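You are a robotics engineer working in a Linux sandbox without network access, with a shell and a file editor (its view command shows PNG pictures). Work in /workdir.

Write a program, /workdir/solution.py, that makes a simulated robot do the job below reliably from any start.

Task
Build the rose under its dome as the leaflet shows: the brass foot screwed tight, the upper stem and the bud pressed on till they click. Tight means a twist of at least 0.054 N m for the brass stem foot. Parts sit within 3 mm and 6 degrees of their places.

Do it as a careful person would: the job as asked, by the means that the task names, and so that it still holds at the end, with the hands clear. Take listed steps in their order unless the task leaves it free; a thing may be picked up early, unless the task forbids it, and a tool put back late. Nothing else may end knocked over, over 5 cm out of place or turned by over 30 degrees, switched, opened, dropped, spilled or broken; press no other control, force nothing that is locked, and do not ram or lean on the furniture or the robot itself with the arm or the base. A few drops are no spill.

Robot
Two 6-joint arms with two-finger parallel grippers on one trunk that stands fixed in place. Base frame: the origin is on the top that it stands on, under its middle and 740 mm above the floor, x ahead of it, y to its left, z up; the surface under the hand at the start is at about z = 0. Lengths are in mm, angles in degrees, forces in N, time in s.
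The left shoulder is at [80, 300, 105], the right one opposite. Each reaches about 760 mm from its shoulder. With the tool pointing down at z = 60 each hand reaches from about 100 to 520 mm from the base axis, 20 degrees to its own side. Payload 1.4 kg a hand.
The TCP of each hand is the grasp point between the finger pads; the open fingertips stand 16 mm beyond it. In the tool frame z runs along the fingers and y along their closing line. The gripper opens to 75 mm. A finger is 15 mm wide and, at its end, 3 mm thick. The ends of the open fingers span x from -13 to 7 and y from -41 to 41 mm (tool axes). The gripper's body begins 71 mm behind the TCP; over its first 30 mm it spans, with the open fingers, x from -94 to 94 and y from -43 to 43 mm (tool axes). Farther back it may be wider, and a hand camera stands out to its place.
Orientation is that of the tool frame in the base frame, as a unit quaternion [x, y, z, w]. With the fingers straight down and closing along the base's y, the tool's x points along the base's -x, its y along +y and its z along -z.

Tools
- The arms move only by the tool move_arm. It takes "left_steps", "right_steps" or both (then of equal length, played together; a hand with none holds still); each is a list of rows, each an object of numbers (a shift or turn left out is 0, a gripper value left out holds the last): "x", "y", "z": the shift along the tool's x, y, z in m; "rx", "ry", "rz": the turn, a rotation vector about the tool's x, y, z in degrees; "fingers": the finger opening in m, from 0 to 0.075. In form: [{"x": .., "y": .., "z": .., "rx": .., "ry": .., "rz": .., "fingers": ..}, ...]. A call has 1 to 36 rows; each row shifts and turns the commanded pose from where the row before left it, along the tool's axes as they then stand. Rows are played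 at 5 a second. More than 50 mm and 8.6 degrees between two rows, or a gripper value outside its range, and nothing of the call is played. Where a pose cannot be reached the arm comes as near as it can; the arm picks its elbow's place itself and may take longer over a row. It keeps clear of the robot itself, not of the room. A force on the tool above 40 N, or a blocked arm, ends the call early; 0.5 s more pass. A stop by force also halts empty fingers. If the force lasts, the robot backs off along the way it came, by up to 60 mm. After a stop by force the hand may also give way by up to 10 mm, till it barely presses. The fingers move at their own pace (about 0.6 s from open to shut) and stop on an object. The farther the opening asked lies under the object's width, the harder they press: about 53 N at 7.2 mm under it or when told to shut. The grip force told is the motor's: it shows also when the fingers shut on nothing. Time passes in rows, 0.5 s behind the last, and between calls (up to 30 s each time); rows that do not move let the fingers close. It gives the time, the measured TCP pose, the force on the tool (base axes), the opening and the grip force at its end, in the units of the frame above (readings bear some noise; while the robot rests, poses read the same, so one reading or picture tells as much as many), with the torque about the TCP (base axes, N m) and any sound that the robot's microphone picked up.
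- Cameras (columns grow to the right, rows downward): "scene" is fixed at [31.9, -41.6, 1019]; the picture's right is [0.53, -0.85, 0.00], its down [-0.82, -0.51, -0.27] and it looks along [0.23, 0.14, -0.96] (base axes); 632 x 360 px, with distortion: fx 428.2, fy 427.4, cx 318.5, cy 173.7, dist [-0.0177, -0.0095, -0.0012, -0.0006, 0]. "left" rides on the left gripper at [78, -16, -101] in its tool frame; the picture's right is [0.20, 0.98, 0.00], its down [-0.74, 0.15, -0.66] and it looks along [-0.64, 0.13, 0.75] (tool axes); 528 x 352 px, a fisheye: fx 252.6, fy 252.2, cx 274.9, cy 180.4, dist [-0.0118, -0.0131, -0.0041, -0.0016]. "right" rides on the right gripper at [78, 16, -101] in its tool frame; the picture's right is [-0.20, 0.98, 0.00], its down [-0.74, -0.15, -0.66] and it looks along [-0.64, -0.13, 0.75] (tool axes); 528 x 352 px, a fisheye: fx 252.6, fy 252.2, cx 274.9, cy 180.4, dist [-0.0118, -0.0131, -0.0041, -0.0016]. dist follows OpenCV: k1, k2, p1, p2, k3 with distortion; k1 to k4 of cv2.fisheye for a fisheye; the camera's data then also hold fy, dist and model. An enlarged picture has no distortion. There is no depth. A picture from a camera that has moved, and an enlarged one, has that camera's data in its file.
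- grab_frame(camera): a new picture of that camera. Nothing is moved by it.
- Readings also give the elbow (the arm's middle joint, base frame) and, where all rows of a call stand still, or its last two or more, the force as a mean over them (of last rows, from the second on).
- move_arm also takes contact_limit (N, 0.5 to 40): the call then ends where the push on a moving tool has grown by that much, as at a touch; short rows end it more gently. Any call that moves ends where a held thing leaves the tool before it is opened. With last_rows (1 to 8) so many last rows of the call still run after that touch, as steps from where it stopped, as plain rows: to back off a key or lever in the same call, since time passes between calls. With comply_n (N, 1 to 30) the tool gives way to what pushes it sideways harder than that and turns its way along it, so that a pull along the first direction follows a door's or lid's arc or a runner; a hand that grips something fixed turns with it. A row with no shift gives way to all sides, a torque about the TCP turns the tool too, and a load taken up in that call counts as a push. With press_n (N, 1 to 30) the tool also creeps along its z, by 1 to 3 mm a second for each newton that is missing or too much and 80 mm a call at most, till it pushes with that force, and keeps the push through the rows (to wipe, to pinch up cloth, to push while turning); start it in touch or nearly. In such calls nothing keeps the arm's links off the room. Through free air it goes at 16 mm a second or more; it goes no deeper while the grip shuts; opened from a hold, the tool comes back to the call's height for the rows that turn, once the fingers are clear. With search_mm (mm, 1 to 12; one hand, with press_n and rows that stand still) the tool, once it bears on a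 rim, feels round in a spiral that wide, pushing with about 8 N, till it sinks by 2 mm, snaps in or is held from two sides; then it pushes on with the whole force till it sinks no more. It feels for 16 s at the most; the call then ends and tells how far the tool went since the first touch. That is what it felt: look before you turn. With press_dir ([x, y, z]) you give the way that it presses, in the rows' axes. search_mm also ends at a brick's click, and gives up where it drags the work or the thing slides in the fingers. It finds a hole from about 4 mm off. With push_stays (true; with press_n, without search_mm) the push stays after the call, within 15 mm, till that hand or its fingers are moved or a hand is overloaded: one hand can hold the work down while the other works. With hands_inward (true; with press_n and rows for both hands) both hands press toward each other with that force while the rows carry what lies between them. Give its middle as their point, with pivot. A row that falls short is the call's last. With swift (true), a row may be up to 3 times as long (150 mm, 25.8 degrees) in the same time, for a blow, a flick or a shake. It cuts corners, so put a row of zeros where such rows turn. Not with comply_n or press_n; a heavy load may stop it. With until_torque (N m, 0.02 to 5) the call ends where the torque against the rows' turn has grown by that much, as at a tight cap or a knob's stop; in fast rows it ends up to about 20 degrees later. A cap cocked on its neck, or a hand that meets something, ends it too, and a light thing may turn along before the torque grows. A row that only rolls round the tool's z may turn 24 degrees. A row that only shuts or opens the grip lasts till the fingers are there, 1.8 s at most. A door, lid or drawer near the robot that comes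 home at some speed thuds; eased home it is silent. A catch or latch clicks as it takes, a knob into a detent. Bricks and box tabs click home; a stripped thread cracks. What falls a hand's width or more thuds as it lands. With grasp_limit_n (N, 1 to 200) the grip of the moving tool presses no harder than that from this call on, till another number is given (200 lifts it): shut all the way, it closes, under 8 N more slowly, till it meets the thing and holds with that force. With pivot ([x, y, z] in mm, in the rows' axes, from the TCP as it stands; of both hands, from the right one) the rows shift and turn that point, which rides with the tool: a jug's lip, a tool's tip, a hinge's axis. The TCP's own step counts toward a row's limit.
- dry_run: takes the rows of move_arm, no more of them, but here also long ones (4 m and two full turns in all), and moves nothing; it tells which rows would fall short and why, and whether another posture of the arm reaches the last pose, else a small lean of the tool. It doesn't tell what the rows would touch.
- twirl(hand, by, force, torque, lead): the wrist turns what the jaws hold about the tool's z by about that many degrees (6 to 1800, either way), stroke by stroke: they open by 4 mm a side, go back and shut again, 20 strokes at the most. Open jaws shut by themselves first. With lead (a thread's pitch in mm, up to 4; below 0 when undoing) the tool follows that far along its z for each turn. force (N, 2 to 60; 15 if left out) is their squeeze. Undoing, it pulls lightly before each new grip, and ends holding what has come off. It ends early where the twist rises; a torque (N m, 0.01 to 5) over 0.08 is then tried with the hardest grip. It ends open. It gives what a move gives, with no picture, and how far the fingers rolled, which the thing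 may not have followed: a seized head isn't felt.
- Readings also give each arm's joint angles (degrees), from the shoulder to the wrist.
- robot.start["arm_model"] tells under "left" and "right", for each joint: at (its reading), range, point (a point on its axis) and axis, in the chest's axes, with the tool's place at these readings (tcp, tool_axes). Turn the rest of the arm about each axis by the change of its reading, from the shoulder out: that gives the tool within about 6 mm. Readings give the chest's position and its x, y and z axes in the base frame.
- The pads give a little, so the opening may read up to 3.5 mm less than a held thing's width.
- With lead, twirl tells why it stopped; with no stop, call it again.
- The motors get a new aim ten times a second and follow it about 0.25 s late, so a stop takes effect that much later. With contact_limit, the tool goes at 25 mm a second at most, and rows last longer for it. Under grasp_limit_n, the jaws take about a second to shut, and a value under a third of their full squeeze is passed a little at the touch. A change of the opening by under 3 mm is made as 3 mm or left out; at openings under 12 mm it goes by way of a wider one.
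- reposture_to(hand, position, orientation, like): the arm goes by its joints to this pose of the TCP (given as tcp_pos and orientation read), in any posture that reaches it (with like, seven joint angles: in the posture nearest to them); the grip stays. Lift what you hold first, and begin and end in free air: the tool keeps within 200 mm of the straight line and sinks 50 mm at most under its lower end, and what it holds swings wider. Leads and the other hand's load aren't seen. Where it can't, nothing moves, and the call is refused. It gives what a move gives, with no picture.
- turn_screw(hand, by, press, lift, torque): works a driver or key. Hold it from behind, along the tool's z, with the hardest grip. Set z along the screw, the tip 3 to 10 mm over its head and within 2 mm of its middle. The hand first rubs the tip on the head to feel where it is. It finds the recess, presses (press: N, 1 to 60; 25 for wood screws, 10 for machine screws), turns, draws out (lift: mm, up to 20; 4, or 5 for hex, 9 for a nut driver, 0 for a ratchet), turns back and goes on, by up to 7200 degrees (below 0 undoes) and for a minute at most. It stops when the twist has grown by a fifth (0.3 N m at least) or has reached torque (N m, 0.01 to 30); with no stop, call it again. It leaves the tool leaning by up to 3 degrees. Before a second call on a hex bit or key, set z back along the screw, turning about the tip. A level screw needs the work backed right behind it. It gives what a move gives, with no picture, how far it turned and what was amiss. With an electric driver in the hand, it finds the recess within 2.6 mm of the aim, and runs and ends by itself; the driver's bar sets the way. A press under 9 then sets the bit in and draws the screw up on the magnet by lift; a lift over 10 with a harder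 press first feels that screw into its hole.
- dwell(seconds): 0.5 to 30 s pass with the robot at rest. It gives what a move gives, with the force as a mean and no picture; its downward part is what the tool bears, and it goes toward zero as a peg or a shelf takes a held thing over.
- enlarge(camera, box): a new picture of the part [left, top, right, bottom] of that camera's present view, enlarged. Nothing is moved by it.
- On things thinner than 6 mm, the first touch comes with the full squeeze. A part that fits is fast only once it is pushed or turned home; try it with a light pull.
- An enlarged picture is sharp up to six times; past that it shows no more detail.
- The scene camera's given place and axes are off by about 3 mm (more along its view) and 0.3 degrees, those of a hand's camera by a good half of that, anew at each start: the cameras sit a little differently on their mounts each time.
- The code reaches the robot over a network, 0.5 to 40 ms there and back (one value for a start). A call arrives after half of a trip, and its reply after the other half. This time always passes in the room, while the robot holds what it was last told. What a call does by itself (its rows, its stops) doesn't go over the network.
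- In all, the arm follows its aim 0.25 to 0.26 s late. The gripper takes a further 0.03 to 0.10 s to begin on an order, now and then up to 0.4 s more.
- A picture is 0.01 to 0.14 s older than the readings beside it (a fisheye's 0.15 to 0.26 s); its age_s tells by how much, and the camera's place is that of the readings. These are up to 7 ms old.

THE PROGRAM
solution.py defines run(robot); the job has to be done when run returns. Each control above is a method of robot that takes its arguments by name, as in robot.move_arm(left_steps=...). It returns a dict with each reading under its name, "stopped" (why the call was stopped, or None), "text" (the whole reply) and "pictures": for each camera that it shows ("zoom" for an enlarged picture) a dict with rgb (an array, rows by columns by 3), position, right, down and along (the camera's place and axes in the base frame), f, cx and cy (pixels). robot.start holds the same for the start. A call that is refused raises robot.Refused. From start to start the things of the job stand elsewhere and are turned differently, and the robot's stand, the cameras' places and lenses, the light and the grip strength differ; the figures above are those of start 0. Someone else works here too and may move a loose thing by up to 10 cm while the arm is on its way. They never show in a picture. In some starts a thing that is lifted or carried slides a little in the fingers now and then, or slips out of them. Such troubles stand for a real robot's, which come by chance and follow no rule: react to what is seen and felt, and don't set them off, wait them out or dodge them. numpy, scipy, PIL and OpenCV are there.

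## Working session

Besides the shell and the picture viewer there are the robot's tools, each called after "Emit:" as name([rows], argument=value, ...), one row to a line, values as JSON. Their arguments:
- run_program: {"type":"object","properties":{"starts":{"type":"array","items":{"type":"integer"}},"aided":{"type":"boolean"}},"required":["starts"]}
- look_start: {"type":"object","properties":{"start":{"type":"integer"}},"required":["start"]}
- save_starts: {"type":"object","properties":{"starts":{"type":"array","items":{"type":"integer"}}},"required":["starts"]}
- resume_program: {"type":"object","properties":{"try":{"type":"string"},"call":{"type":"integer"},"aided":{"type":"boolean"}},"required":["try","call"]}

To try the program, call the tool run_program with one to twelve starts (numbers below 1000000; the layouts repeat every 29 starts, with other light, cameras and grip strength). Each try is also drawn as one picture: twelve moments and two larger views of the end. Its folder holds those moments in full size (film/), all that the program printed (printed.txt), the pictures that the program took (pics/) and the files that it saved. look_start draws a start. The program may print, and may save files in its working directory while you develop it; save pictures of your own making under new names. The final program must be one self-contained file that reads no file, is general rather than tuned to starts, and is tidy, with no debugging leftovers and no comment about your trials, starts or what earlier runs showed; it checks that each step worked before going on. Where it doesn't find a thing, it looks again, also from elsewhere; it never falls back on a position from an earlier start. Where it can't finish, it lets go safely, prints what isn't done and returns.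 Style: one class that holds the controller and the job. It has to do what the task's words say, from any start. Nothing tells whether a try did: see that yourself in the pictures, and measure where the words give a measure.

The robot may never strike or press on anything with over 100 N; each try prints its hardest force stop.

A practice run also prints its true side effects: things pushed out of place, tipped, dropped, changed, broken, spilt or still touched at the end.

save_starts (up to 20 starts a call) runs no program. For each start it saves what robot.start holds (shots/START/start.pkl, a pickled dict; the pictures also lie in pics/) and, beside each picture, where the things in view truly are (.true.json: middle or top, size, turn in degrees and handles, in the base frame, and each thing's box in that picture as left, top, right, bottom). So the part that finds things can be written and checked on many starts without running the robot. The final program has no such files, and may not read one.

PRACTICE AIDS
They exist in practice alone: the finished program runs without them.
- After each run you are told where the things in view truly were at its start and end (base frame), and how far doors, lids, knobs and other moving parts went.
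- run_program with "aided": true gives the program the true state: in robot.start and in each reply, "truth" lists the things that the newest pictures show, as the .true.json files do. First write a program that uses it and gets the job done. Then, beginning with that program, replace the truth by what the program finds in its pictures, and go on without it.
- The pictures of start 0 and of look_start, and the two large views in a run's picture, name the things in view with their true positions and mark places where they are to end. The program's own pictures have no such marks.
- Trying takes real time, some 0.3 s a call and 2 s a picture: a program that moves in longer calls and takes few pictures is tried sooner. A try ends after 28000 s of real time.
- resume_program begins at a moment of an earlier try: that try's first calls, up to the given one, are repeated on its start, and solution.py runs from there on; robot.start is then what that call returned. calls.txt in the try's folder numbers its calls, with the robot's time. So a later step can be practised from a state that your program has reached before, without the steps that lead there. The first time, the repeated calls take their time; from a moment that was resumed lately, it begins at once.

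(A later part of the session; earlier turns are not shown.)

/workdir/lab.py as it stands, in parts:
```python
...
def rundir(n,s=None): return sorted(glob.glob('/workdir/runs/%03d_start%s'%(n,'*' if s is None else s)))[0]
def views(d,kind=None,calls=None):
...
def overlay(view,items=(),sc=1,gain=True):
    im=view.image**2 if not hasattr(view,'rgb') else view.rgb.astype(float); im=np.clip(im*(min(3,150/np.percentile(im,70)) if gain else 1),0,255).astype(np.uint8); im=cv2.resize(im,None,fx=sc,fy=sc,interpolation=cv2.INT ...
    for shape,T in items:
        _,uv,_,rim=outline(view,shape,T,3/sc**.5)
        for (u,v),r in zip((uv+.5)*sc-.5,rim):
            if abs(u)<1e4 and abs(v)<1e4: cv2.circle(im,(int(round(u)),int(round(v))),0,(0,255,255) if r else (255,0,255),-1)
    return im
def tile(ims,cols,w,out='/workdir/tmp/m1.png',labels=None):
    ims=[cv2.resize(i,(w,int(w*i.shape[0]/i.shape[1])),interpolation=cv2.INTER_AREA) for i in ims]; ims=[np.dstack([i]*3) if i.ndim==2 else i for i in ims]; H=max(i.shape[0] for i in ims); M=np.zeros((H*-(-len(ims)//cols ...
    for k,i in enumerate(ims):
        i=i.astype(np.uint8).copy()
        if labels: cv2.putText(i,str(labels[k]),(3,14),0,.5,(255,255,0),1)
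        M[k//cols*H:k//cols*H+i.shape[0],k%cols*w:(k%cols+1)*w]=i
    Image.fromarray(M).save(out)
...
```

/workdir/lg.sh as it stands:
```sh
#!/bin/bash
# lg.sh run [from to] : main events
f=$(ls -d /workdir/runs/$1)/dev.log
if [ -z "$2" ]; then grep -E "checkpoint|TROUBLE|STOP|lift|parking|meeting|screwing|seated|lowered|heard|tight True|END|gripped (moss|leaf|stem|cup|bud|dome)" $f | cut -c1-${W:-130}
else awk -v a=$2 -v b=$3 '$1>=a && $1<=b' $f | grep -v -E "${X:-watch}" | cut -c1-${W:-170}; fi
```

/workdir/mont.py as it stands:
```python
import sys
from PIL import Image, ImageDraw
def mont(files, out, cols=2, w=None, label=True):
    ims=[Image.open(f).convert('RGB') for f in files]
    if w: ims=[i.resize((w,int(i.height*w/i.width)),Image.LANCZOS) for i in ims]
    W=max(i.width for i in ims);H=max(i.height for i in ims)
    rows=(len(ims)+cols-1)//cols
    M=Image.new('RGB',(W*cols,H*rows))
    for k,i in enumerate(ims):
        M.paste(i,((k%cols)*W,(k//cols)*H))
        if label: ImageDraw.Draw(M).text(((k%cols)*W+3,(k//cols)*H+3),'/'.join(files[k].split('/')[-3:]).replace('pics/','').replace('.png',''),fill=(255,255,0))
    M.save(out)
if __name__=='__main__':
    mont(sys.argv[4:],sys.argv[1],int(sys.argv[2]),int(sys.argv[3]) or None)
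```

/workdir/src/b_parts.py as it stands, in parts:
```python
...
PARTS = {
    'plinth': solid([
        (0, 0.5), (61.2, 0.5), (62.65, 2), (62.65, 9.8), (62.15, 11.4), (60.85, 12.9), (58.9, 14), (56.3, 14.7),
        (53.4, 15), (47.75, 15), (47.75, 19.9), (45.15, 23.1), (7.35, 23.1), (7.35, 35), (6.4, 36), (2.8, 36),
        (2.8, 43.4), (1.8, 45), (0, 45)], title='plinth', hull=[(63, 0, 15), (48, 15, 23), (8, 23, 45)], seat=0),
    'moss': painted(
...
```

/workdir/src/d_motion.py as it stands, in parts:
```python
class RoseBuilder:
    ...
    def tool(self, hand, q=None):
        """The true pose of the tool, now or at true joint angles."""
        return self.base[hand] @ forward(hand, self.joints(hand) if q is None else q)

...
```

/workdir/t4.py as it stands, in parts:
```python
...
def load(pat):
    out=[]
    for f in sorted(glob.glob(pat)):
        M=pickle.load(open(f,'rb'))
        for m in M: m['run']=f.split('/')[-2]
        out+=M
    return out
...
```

Emit:
run_program(starts=[94,99,61,63,64,66])

```text
start 94: the program ran to its end; ended at 2331 s after 1101 calls; force stops 0; side effects: none; picture: runs/051_start94/film.png
truly, at the start (base frame, mm): round plinth middle [310.0, -50.0, 32.0], turned -90.0 degrees; moss ring middle [265.0, 85.0, 15.0], turned -90.0 degrees; leaf trio middle [485.0, 159.0, 8.0], turned -87.0 degrees; petal cup middle [361.0, 61.0, 23.0], turned -176.0 degrees; clear dome middle [345.0, -200.0, 100.0], turned 19.0 degrees; brass stem foot middle [406.0, -16.0, 16.0], turned -67.0 degrees; upper stem middle [177.0, -176.0, 8.0], turned -65.0 degrees; inner bud middle [381.0, 254.0, 29.0], turned 97.0 degrees; rose dome board middle [340.0, -50.0, 9.0], turned -90.0 degrees; rose dome leaflet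 middle [621.0, -85.0, 133.0], turned -90.0 degrees; kraft stock box middle [688.0, 304.0, 23.0], turned -88.0 degrees; kraft stock box middle [688.0, 396.0, 23.0], turned -94.0 degrees; kraft stock box middle [688.0, 488.0, 23.0], turned -87.0 degrees
truly, at the end (base frame, mm): round plinth middle [310.0, -50.0, 32.0], turned -93.0 degrees; moss ring middle [311.0, -50.0, 38.0], turned -151.0 degrees; leaf trio middle [306.0, -57.0, 88.0], turned -124.0 degrees; petal cup middle [310.0, -50.0, 133.0], turned 176.0 degrees; clear dome middle [310.0, -49.0, 115.0], turned 39.0 degrees; brass stem foot middle [310.0, -50.0, 73.0], turned -17.0 degrees; upper stem middle [310.0, -50.0, 114.0], turned 138.0 degrees; inner bud middle [310.0, -50.0, 147.0], turned 60.0 degrees; rose dome board middle [340.0, -50.0, 9.0], turned -90.0 degrees
280   650 TROUBLE the brass foot has slipped out of the fingers
617  1363 TROUBLE the leaf trio has slipped out of the fingers
651  1434 TROUBLE the fingers missed the leaf trio
1101  2331 END ['moss', 'foot', 'leaf', 'stem', 'cup', 'bud', 'dome']

start 99: the program ran to its end; ended at 9324 s after 4109 calls; force stops 0; side effects: none; picture: runs/051_start99/film.png
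truly, at the start (base frame, mm): round plinth middle [305.0, -32.0, 32.0], turned -91.0 degrees; moss ring middle [262.0, 103.0, 15.0], turned -91.0 degrees; leaf trio middle [314.0, 212.0, 16.0], turned -148.0 degrees; petal cup middle [372.0, 102.0, 23.0], turned -91.0 degrees; clear dome middle [405.0, -169.0, 100.0], turned -91.0 degrees; brass stem foot middle [417.0, -76.0, 16.0], turned -16.0 degrees; upper stem middle [186.0, -215.0, 11.0], turned 109.0 degrees; inner bud middle [409.0, 340.0, 20.0], turned 13.0 degrees; rose dome board middle [335.0, -33.0, 9.0], turned -91.0 degrees; kraft stock box middle [688.0, 304.0, 23.0], turned -88.0 degrees; rose dome leaflet middle [613.0, -51.0, 133.0], turned -94.0 degrees; kraft stock box middle [688.0, 396.0, 23.0], turned -94.0 degrees; kraft stock box middle [688.0, 488.0, 23.0], turned -87.0 degrees
truly, at the end (base frame, mm): round plinth middle [312.0, -28.0, 32.0], turned -98.0 degrees; moss ring middle [312.0, -28.0, 38.0], turned -14.0 degrees; leaf trio middle [312.0, -20.0, 88.0], turned 91.0 degrees; petal cup middle [372.0, 102.0, 23.0], turned -91.0 degrees; clear dome middle [405.0, -169.0, 100.0], turned -91.0 degrees; brass stem foot middle [312.0, -28.0, 73.0], turned -84.0 degrees; upper stem middle [186.0, -215.0, 11.0], turned 109.0 degrees; inner bud middle [489.0, 316.0, 20.0], turned 12.0 degrees
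513  1166 TROUBLE the leaf trio is not seen in the hand
537  1209 TROUBLE the leaf trio has slipped out of the fingers
944  2173 TROUBLE the leaf trio was not found
1048  2415 TROUBLE the leaf trio is not where it was
1165  2698 TROUBLE the leaf trio cannot be reached
1455  3336 TROUBLE the leaf trio is not where it was
1838  4172 TROUBLE the leaf trio was not found
2232  5072 TROUBLE the leaf trio was not found
2562  5843 TROUBLE the leaf trio was not found
2927  6670 TROUBLE the leaf trio was not found
3194  7252 TROUBLE the leaf trio is not where it was
3530  8008 TROUBLE the leaf trio was not found
3729  8460 TROUBLE the leaf trio is not where it was
4108  9319 TROUBLE the leaf trio was not found
Stopped, because the leaf trio was not found. Not done: leaf trio, upper stem, petal cup, bud, dome.
4109  9324 END ['moss', 'foot']

start 61: the program ran to its end; ended at 2104 s after 996 calls; force stops 0; side effects: none; picture: runs/051_start61/film.png
truly, at the start (base frame, mm): round plinth middle [274.0, 12.0, 32.0], turned -87.0 degrees; moss ring middle [221.0, 144.0, 15.0], turned -87.0 degrees; leaf trio middle [252.0, 292.0, 16.0], turned 117.0 degrees; petal cup middle [305.0, 141.0, 23.0], turned 29.0 degrees; clear dome middle [365.0, -128.0, 100.0], turned -17.0 degrees; brass stem foot middle [376.0, -17.0, 16.0], turned -25.0 degrees; upper stem middle [239.0, -234.0, 18.0], turned -18.0 degrees; inner bud middle [407.0, 165.0, 29.0], turned -147.0 degrees; kraft stock box middle [638.0, 354.0, 23.0], turned -88.0 degrees; kraft stock box middle [638.0, 446.0, 23.0], turned -94.0 degrees; rose dome board middle [304.0, 14.0, 9.0], turned -87.0 degrees; rose dome leaflet middle [570.0, 0.0, 133.0], turned -90.0 degrees; kraft stock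 box middle [638.0, 538.0, 23.0], turned -87.0 degrees
truly, at the end (base frame, mm): round plinth middle [274.0, 11.0, 32.0], turned -94.0 degrees; moss ring middle [274.0, 11.0, 38.0], turned -123.0 degrees; leaf trio middle [282.0, 12.0, 88.0], turned 11.0 degrees; petal cup middle [274.0, 11.0, 133.0], turned -33.0 degrees; clear dome middle [274.0, 11.0, 115.0], turned -21.0 degrees; brass stem foot middle [274.0, 11.0, 73.0], turned 160.0 degrees; upper stem middle [274.0, 11.0, 114.0], turned 171.0 degrees; inner bud middle [274.0, 11.0, 147.0], turned -177.0 degrees
541  1212 TROUBLE the leaf trio has slipped out of the fingers
891  1899 TROUBLE the dome has slipped out of the fingers
996  2104 END ['moss', 'foot', 'leaf', 'stem', 'cup', 'bud', 'dome']

start 63: the program ran to its end; ended at 2148 s after 1020 calls; force stops 0; side effects: none; picture: runs/051_start63/film.png
truly, at the start (base frame, mm): round plinth middle [295.0, -66.0, 32.0], turned -87.0 degrees; moss ring middle [263.0, 60.0, 15.0], turned -51.0 degrees; leaf trio middle [256.0, 160.0, 16.0], turned -67.0 degrees; petal cup middle [388.0, 85.0, 23.0], turned -134.0 degrees; clear dome middle [402.0, -194.0, 100.0], turned -88.0 degrees; brass stem foot middle [397.0, -87.0, 16.0], turned 63.0 degrees; upper stem middle [177.0, 9.0, 10.0], turned 135.0 degrees; inner bud middle [350.0, 223.0, 29.0], turned -33.0 degrees; rose dome board middle [324.0, -65.0, 9.0], turned -87.0 degrees; kraft stock box middle [688.0, 304.0, 23.0], turned -88.0 degrees; kraft stock box middle [688.0, 396.0, 23.0], turned -94.0 degrees; rose dome leaflet middle [606.0, -45.0, 133.0], turned -92.0 degrees; kraft stock box middle [688.0, 488.0, 23.0], turned -87.0 degrees
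truly, at the end (base frame, mm): round plinth middle [296.0, -67.0, 32.0], turned -89.0 degrees; moss ring middle [296.0, -66.0, 38.0], turned 34.0 degrees; leaf trio middle [289.0, -72.0, 88.0], turned -142.0 degrees; petal cup middle [295.0, -67.0, 133.0], turned -124.0 degrees; clear dome middle [297.0, -66.0, 115.0], turned -68.0 degrees; brass stem foot middle [296.0, -67.0, 73.0], turned 86.0 degrees; upper stem middle [296.0, -67.0, 114.0], turned -168.0 degrees; inner bud middle [296.0, -67.0, 147.0], turned -82.0 degrees; rose dome board middle [325.0, -65.0, 9.0], turned -87.0 degrees
1020  2148 END ['moss', 'foot', 'leaf', 'stem', 'cup', 'bud', 'dome']

start 64: the program ran to its end; ended at 2141 s after 1011 calls; force stops 0; side effects: none; picture: runs/051_start64/film.png
truly, at the start (base frame, mm): round plinth middle [262.0, -93.0, 32.0], turned -180.0 degrees; moss ring middle [279.0, 51.0, 15.0], turned 114.0 degrees; leaf trio middle [239.0, 285.0, 7.0], turned 168.0 degrees; petal cup middle [404.0, 99.0, 23.0], turned 105.0 degrees; clear dome middle [402.0, -142.0, 100.0], turned 168.0 degrees; brass stem foot middle [294.0, -180.0, 16.0], turned 27.0 degrees; upper stem middle [206.0, -233.0, 18.0], turned 104.0 degrees; inner bud middle [196.0, 65.0, 29.0], turned -87.0 degrees; rose dome board middle [326.0, -47.0, 9.0], turned -92.0 degrees; kraft stock box middle [688.0, 304.0, 23.0], turned -88.0 degrees; rose dome leaflet middle [602.0, -44.0, 133.0], turned -88.0 degrees; kraft stock box middle [688.0, 396.0, 23.0], turned -94.0 degrees
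truly, at the end (base frame, mm): round plinth middle [262.0, -94.0, 32.0], turned 180.0 degrees; moss ring middle [262.0, -93.0, 38.0], turned 74.0 degrees; leaf trio middle [270.0, -92.0, 88.0], turned 7.0 degrees; petal cup middle [262.0, -94.0, 133.0], turned 7.0 degrees; clear dome middle [261.0, -95.0, 115.0], turned -172.0 degrees; brass stem foot middle [262.0, -94.0, 73.0], turned 107.0 degrees; upper stem middle [262.0, -94.0, 114.0], turned -39.0 degrees; inner bud middle [262.0, -94.0, 147.0], turned -117.0 degrees; rose dome board middle [326.0, -47.0, 9.0], turned -92.0 degrees
1011  2141 END ['moss', 'foot', 'leaf', 'stem', 'cup', 'bud', 'dome']

start 66: the program ran to its end; ended at 2309 s after 1084 calls; force stops 0; side effects: none; picture: runs/051_start66/film.png
truly, at the start (base frame, mm): round plinth middle [262.0, -2.0, 32.0], turned -88.0 degrees; moss ring middle [214.0, 132.0, 15.0], turned -88.0 degrees; leaf trio middle [331.0, 242.0, 17.0], turned -23.0 degrees; petal cup middle [324.0, 135.0, 23.0], turned -88.0 degrees; clear dome middle [357.0, -149.0, 100.0], turned 44.0 degrees; brass stem foot middle [227.0, -140.0, 16.0], turned -177.0 degrees; upper stem middle [150.0, -213.0, 10.0], turned 146.0 degrees; inner bud middle [408.0, 156.0, 29.0], turned -83.0 degrees; kraft stock box middle [638.0, 354.0, 23.0], turned -88.0 degrees; rose dome leaflet middle [568.0, -67.0, 133.0], turned -90.0 degrees; kraft stock box middle [638.0, 446.0, 23.0], turned -94.0 degrees; rose dome board middle [292.0, -1.0, 9.0], turned -88.0 degrees; kraft stock box middle [638.0, 538.0, 23.0], turned -87.0 degrees
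truly, at the end (base frame, mm): round plinth middle [263.0, 3.0, 32.0], turned -103.0 degrees; moss ring middle [264.0, 3.0, 38.0], turned -116.0 degrees; leaf trio middle [258.0, -3.0, 88.0], turned -133.0 degrees; petal cup middle [264.0, 3.0, 133.0], turned 180.0 degrees; clear dome middle [264.0, 2.0, 115.0], turned 75.0 degrees; brass stem foot middle [263.0, 3.0, 73.0], turned 78.0 degrees; upper stem middle [263.0, 3.0, 114.0], turned -55.0 degrees; inner bud middle [263.0, 3.0, 147.0], turned -113.0 degrees; rose dome leaflet middle [568.0, -67.0, 133.0], turned -90.0 degrees
264   607 TROUBLE the brass foot has slipped out of the fingers
845  1843 TROUBLE the petal cup has slipped out of the fingers
1084  2310 END ['moss', 'foot', 'leaf', 'stem', 'cup', 'bud', 'dome']
```

```bash
cd /workdir; X="watch" W=150 ./lg.sh 051_start99 478 560 | cut -c1-150; d=runs/051_start99; ls $d/v05[0-6]*.jpg | xargs -n1 basename | tr '\n' ' '
```

```text
480  1103 gripped foot right 17.70 miss [-0.37 -0.21 -0.59]
481  1105   turn 502.00 0.09 0.05 18.10
482  1109   turn 484.00 0.12 0.05 16.90
483  1112   turn 466.00 0.26 0.05 17.60
484  1114   turn 463.00 0.26 0.05 17.60
488  1118 base 0.60 0.86 [ 1.04 -0.64  0.11]
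489  1118 measure foot right q 0.66 like 0.80 shown 1.00 [305.56 -31.06  43.75] tilt 0.66 shift [-0.01  0.52 -0.22] turn 0.51
489  1118 stroke 9 height -0.22 tight True 0.09
490  1122 checkpoint leaf 490
500  1139 lift leaf left tilt 12 score 17.24 direct True
503  1148 measure leaf left q 0.42 like 0.92 shown 0.69 [320.04 216.8   10.42] tilt 0.63 shift [-1.86  0.47  1.42] turn 0.63
505  1151 measure leaf left q 0.42 like 0.90 shown 0.61 [319.72 216.56  10.77] tilt 0.52 shift [-0.32 -0.24  0.35] turn 0.43
509  1160 gripped leaf left 13.20 miss [0.28 0.12 0.69]
511  1164 load leaf left NONE [320.21 216.82  53.98]
512  1164 load leaf left NONE [320.21 216.82  53.98]
513  1166 TROUBLE the leaf trio is not seen in the hand
523  1185 load leaf left NONE [306.16 -31.17 116.42]
524  1185 load leaf left q 0.23 like 0.82 shown 0.48 [308.88 -32.55 118.49] tilt 7.54 shift [ 2.72 -1.37  2.07] turn 7.67
525  1185 base 0.61 0.66 [0.2  0.14 0.49]
525  1185 offset leaf [ 2.93 -1.13 37.9 ] 7.54
534  1205 load leaf left q 0.40 like 0.82 shown 0.35 [303.08 -31.28 102.29] tilt 7.83 shift [-1.62 -0.64 -2.91] turn 7.37
535  1205 base 0.58 0.52 [-0.83 -0.28  0.16]
535  1205 offset leaf [-1.86  0.25 21.61] 7.83
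536  1208 STOP left stopped in row 6 (left hand): the held thing left the tool; the commanded pose is now the measured one [52.29 30.31 63.21 75.22 85
537  1209 TROUBLE the leaf trio has slipped out of the fingers
540  1211 blob [ 314. -110.] 0.67
553  1238 lead leaf 0.31 1
558  1247 lead leaf 0.31 2
558  1247 false place [ 314. -110.] leaf 0.00
558  1247 blob [384. -82.] 0.20
v0503_096_measure-leaf.jpg v0505_097_measure-leaf.jpg v0511_098_load-leaf.jpg v0512_099_load-leaf.jpg v0523_100_load-leaf.jpg v0524_101_load-leaf.jpg v0525_102_base.jpg v0525_103_base.jpg v0534_104_load-leaf.jpg v0535_105_base.jpg v0535_106_base.jpg 
```

```bash
cd /workdir; X="watch|base" W=150 ./lg.sh 051_start61 875 915; echo; X="watch|base" W=150 ./lg.sh 051_start61 528 556;  echo; X="watch|base" W=150 ./lg.sh 051_start94 606 655
```

```text
876  1866 measure dome right q 0.46 like 0.00 shown 0.67 [ 375.28 -123.99    9.38] tilt 0.75 shift [-0.17 -0.9  -0.11] turn 0.04
889  1896 gripped dome right 22.90 miss [ 1.1  -1.07  0.41]
890  1898 STOP right stopped in row 10 (right hand): the held thing left the tool; the commanded pose is now the measured one [ 26.34 -14.66 108.25  3
891  1899 TROUBLE the dome has slipped out of the fingers
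894  1900 dome 0.51 dome left q 0.58 like 0.00 shown 1.00 [ 359.11 -124.85   10.27] tilt 0.47 shift [1.11 1.15 1.27] turn 0.47
894  1900 lift dome left tilt 53 score 27.21 direct True
904  1924 measure dome left q 0.45 like 0.00 shown 0.62 [ 357.58 -125.87    9.01] tilt 1.08 shift [-1.52 -1.02 -1.26] turn 1.09
906  1927 measure dome left q 0.46 like 0.00 shown 0.64 [ 357.42 -126.27    9.05] tilt 1.17 shift [-0.16 -0.4   0.04] turn 0.11
914  1945 gripped dome left 22.90 miss [ 1.83 -2.27  6.23]

531  1192 lift leaf left tilt 6 score 16.39 direct True
534  1198 measure leaf left q 0.46 like 0.94 shown 0.67 [254.44 286.    10.67] tilt 1.01 shift [-0.5   0.93  1.67] turn 1.01
536  1202 measure leaf left q 0.42 like 0.93 shown 0.59 [254.44 286.86  11.01] tilt 0.72 shift [0.01 0.86 0.33] turn 0.55
539  1208 gripped leaf left 13.50 miss [-0.    0.12  0.66]
540  1212 STOP left stopped in row 11 (left hand): the held thing left the tool; the commanded pose is now the measured one [  7.59 -13.13 126.8   63.
541  1212 TROUBLE the leaf trio has slipped out of the fingers
543  1213 blob [254. 290.] 0.55
545  1216 lead leaf 0.51 1
547  1222 lead leaf 0.53 2
547  1222 inspect leaf left q 0.65 like 0.87 shown 0.96 [255.28 287.02  10.29] tilt 1.24 shift [  1.28  -2.98 -10.71] turn 1.24
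547  1222 inspect leaf left q 0.65 like 0.87 shown 0.96 [255.28 287.02  10.29] tilt 1.24 shift [  1.28  -2.98 -10.71] turn 1.24
547  1222 lift leaf left tilt 12 score 25.50 direct True
551  1235 measure leaf left q 0.48 like 0.88 shown 0.69 [256.18 286.53   9.74] tilt 0.49 shift [ 0.9  -0.39  0.74] turn 0.49
553  1239 measure leaf left q 0.42 like 0.87 shown 0.61 [256.85 286.86   9.03] tilt 1.03 shift [ 0.67  0.33 -0.7 ] turn 0.84

610  1350 gripped leaf left 13.20 miss [-0.69 -0.4  -0.65]
612  1354 load leaf left q 0.28 like 0.83 shown 0.42 [482.29 169.58  43.04] tilt 23.90 shift [ 2.18  0.84 -3.37] turn 5.39
616  1362 STOP left stopped in row 13 (left hand): the held thing left the tool; the commanded pose is now the measured one [40.78 22.51 78.83 53.55 8
617  1363 TROUBLE the leaf trio has slipped out of the fingers
620  1365 blob [394.   6.] 0.51
623  1370 lead leaf 0.47 1
626  1375 lead leaf 0.46 2
626  1375 inspect leaf left q 0.74 like 0.68 shown 0.97 [397.05   7.59   8.16] tilt 0.27 shift [  3.05   1.59 -12.84] turn 0.27
626  1375 inspect leaf left q 0.74 like 0.68 shown 0.97 [397.05   7.59   8.16] tilt 0.27 shift [  3.05   1.59 -12.84] turn 0.27
626  1375 lift leaf right tilt 0 score 9.31 direct True
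641  1414 measure leaf right q 0.48 like 0.86 shown 0.66 [395.59   8.02   9.94] tilt 0.24 shift [-1.47  0.41  0.94] turn 0.24
643  1417 measure leaf right q 0.47 like 0.81 shown 0.49 [395.79   7.88   9.74] tilt 0.16 shift [ 0.21 -0.15 -0.2 ] turn 0.14
650  1433 gripped leaf right 0.00 miss [-1.13  0.22  1.67]
651  1434 TROUBLE the fingers missed the leaf trio
653  1440 lift leaf left tilt 12 score 18.26 direct True
```

```bash
cd /workdir; d=runs/051_start99; cat > tmp/l1.py <<'E'
exec(open('/workdir/lab.py').read())
vs=views(rundir(51,99),'zoom',[505,511,523,534,553,558])
tile([overlay(v,[(PARTS['leaf'],v.tool@v.held['left'].pose if v.held['left'] else v.things.get('leaf',np.eye(4)))]) for v in vs],3,440,labels=[v.call for v in vs])
E
python tmp/l1.py; X="watch|base" W=150 ./lg.sh 051_start61 866 890; X="watch|base" W=150 ./lg.sh 051_start61 914 930; grep -h "gripped dome" runs/04[4-9]*/dev.log runs/051*/dev.log | cut -c1-80
```

```text
866  1848 lift dome right tilt 53 score 29.08 direct True
874  1862 measure dome right q 0.46 like 0.00 shown 0.69 [ 375.45 -123.09    9.49] tilt 0.72 shift [ 6.88  0.79 -0.6 ] turn 0.99
876  1866 measure dome right q 0.46 like 0.00 shown 0.67 [ 375.28 -123.99    9.38] tilt 0.75 shift [-0.17 -0.9  -0.11] turn 0.04
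889  1896 gripped dome right 22.90 miss [ 1.1  -1.07  0.41]
890  1898 STOP right stopped in row 10 (right hand): the held thing left the tool; the commanded pose is now the measured one [ 26.34 -14.66 108.25  3
914  1945 gripped dome left 22.90 miss [ 1.83 -2.27  6.23]
916  1949 load dome left q 0.50 like 0.00 shown 0.59 [ 359.52 -125.96   52.51] tilt 1.12 shift [ 3.   -0.04 -0.07] turn 0.88
923  1966 load dome right q 0.69 like 0.00 shown 0.73 [273.75  13.11 195.82] tilt 0.42 shift [-1.91  2.02  1.65] turn 0.42
924  1966 offset dome [ -0.64   0.48 169.73] 0.42
928  1974 load dome right q 0.71 like 0.00 shown 0.74 [273.95  13.53 184.67] tilt 0.79 shift [-0.49  1.26 -0.28] turn 0.14
929  1974 offset dome [ -0.33   0.81 158.59] 0.79
930  1974 load dome right q 0.71 like 0.00 shown 0.74 [273.99  13.47 184.83] tilt 0.76 shift [ 0.04 -0.06  0.16] turn 0.03
809  1674 gripped dome left 22.80 miss [-0.27 -0.49  0.1 ]
939  1990 gripped dome right 23.00 miss [0.19 0.38 0.11]
886  1873 gripped dome right 23.10 miss [ 0.01 -0.04 -0.53]
949  2019 gripped dome right 22.70 miss [-0.4  -0.4  -0.79]
1178  2483 gripped dome right 22.60 miss [-0.5   0.01 -0.35]
982  2070 gripped dome right 22.80 miss [-0.42 -0.01 -0.51]
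951  2036 gripped dome right 22.60 miss [ 0.16  0.65 -0.17]
861  1784 gripped dome left 22.90 miss [-0.29  0.36 -0.52]
894  1884 gripped dome left 22.60 miss [-0.17  0.5  -0.23]
880  1849 gripped dome right 22.80 miss [ 0.5  -0.82 -0.41]
948  2018 gripped dome right 22.70 miss [ 0.09 -0.31 -0.28]
1106  2307 gripped dome right 23.00 miss [-0.72  0.32 -1.06]
956  2048 gripped dome right 23.00 miss [ 0.41 -0.18  0.67]
906  1956 gripped dome left 22.80 miss [ 0.1   0.9  -0.58]
815  1702 gripped dome left 22.70 miss [-0.11  0.3  -0.06]
851  1786 gripped dome right 22.80 miss [-0.1   0.05  0.38]
889  1896 gripped dome right 22.90 miss [ 1.1  -1.07  0.41]
914  1945 gripped dome left 22.90 miss [ 1.83 -2.27  6.23]
938  1983 gripped dome right 22.60 miss [ 0.32 -0.69  0.8 ]
931  1987 gripped dome right 23.10 miss [0.19 0.24 0.51]
987  2118 gripped dome right 22.80 miss [-0.49  0.12 -0.46]
1022  2177 gripped dome right 22.90 miss [-0.08  0.15 -0.29]
```

View /workdir/tmp/m1.png

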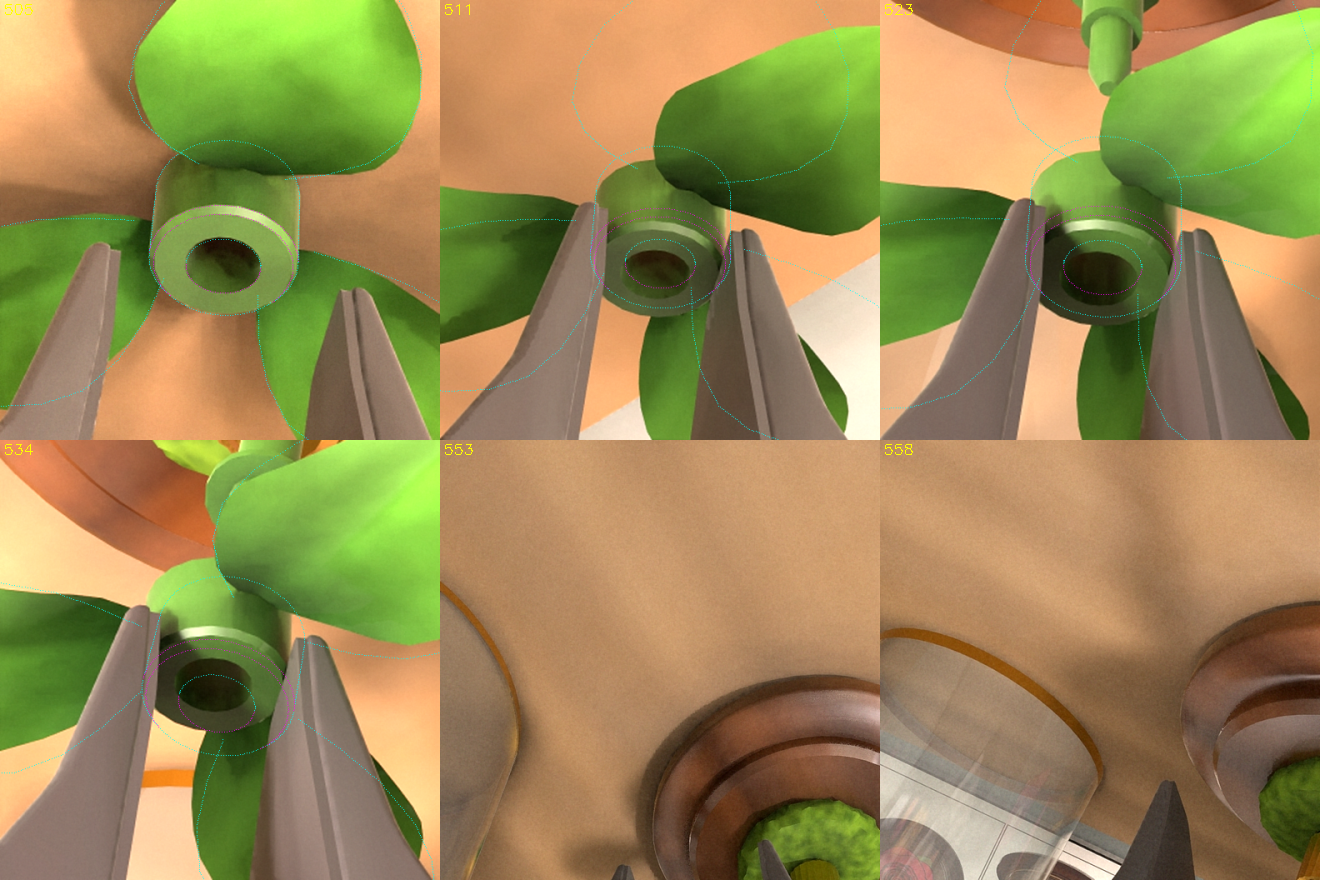

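```bash
cd /workdir; d=runs/051_start61; python mont.py tmp/m1.png 3 440 $d/v0874*dome* $d/v0876*dome* $d/v0904*dome* $d/v0906*dome* $d/v0916*dome* $(ls runs/051_start94/v0643*leaf*); cat > tmp/l2.py <<'E'
exec(open('/workdir/lab.py').read())
for c in (876,906,916):
    v=pickle.load(open(rundir(51,61)+'/view%04d.pk'%c,'rb')); print(c,v['hand'],v['links'],v['tool'][:3,3],v['errors'][:6])
E
python tmp/l2.py; sed -n '876,891p;906,915p' $d/calls.txt | tr '\n' ';'
```

```text
876 right [ 27.24 -17.27 117.65  28.31  86.88  -2.18] [ 369.45 -130.78  191.47] [ 0.21 -0.02 -0.02 -1.16  1.42  0.81]
906 left [ 57.75  16.33  81.04  29.51 100.81  13.72] [ 352.98 -121.22  198.66] [ 0.54  0.61  0.01  0.73  2.42 -0.94]
916 left [56.68 19.97 67.75 39.2  98.52 12.59] [ 360.01 -126.61  234.23] [ 0.54  0.61  0.01  0.73  2.42 -0.94]
876 1866.0 s enlarge;877 1868.6 s move_arm;878 1870.9 s move_arm;879 1873.3 s move_arm;880 1875.6 s move_arm;881 1877.9 s move_arm;882 1880.3 s move_arm;883 1882.6 s move_arm;884 1884.9 s move_arm;885 1887.3 s move_arm;886 1889.6 s move_arm;887 1891.9 s move_arm;888 1894.3 s move_arm;889 1895.6 s move_arm;890 1898.5 s move_arm;891 1899.2 s reposture_to;906 1927.2 s enlarge;907 1929.8 s move_arm;908 1932.1 s move_arm;909 1934.5 s move_arm;910 1936.8 s move_arm;911 1939.2 s move_arm;912 1941.5 s move_arm;913 1943.8 s move_arm;914 1945.1 s move_arm;915 1948.9 s move_arm;
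```

View /workdir/tmp/m1.png

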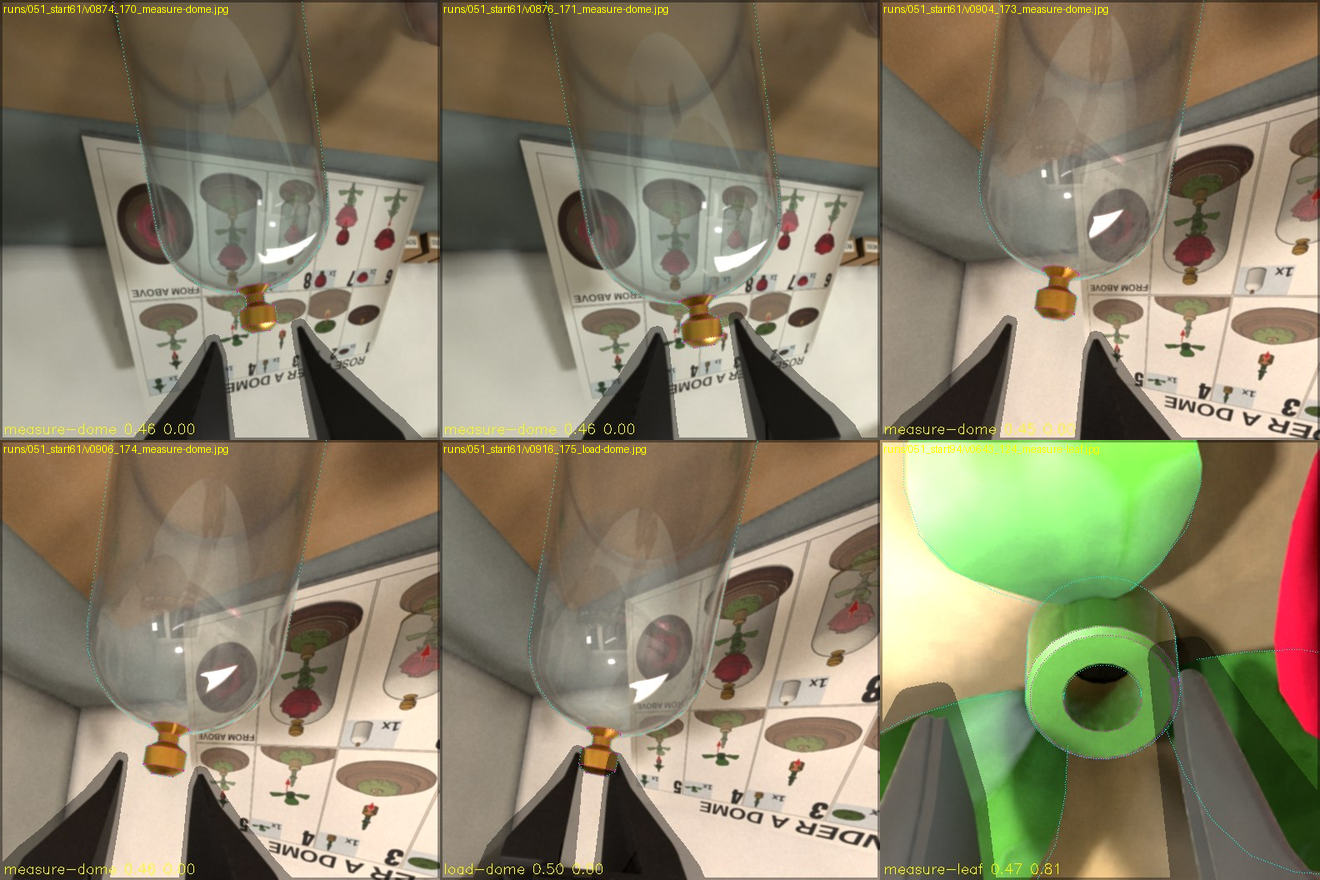

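```bash
cd /workdir; for f in runs/04[0-9]*/dev.log runs/051*/dev.log; do awk -v f=${f:5:12} '/gripped/{g=$1; t=$2; w=$6; n=$4} /load |offset|meeting|parking|down|turn|press/{last=$3} /slipped/{print f, n, "width",w,"calls since grip",$1-g,"s",$2-t,"last",last} /gripped/{last="grip"}' $f; done; grep -h -E "^ *[0-9]+ +[0-9]+ load " runs/049*/dev.log runs/051*/dev.log | awk '$NF>4 && $6=="q"{print $4,$5,$7,$9,$NF}' | tr '\n' ';'
```

```text
043_start36/ foot width 17.30 calls since grip 2 s 3 last grip
043_start36/ foot width 16.90 calls since grip 2 s 3 last grip
043_start36/ foot width 17.30 calls since grip 2 s 3 last grip
048_start33/ moss width 54.70 calls since grip 4 s 12 last load
048_start33/ cup width 55.30 calls since grip 4 s 13 last load
048_start36/ foot width 16.90 calls since grip 4 s 13 last load
048_start36/ foot width 17.20 calls since grip 2 s 4 last grip
048_start36/ leaf width 13.10 calls since grip 4 s 12 last load
051_start61/ leaf width 13.50 calls since grip 2 s 4 last grip
051_start61/ dome width 22.90 calls since grip 2 s 3 last grip
051_start66/ foot width 17.20 calls since grip 7 s 14 last meeting
051_start66/ cup width 58.00 calls since grip 7 s 13 last load
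051_start94/ foot width 17.10 calls since grip 2 s 4 last grip
051_start94/ leaf width 13.20 calls since grip 7 s 13 last load
051_start99/ leaf width 13.20 calls since grip 28 s 49 last offset
cup left 0.46 0.82 6.81;leaf left 0.22 0.84 5.90;foot right 0.71 0.88 4.31;leaf left 0.28 0.83 5.39;leaf left 0.23 0.82 7.67;leaf left 0.40 0.82 7.37;
```

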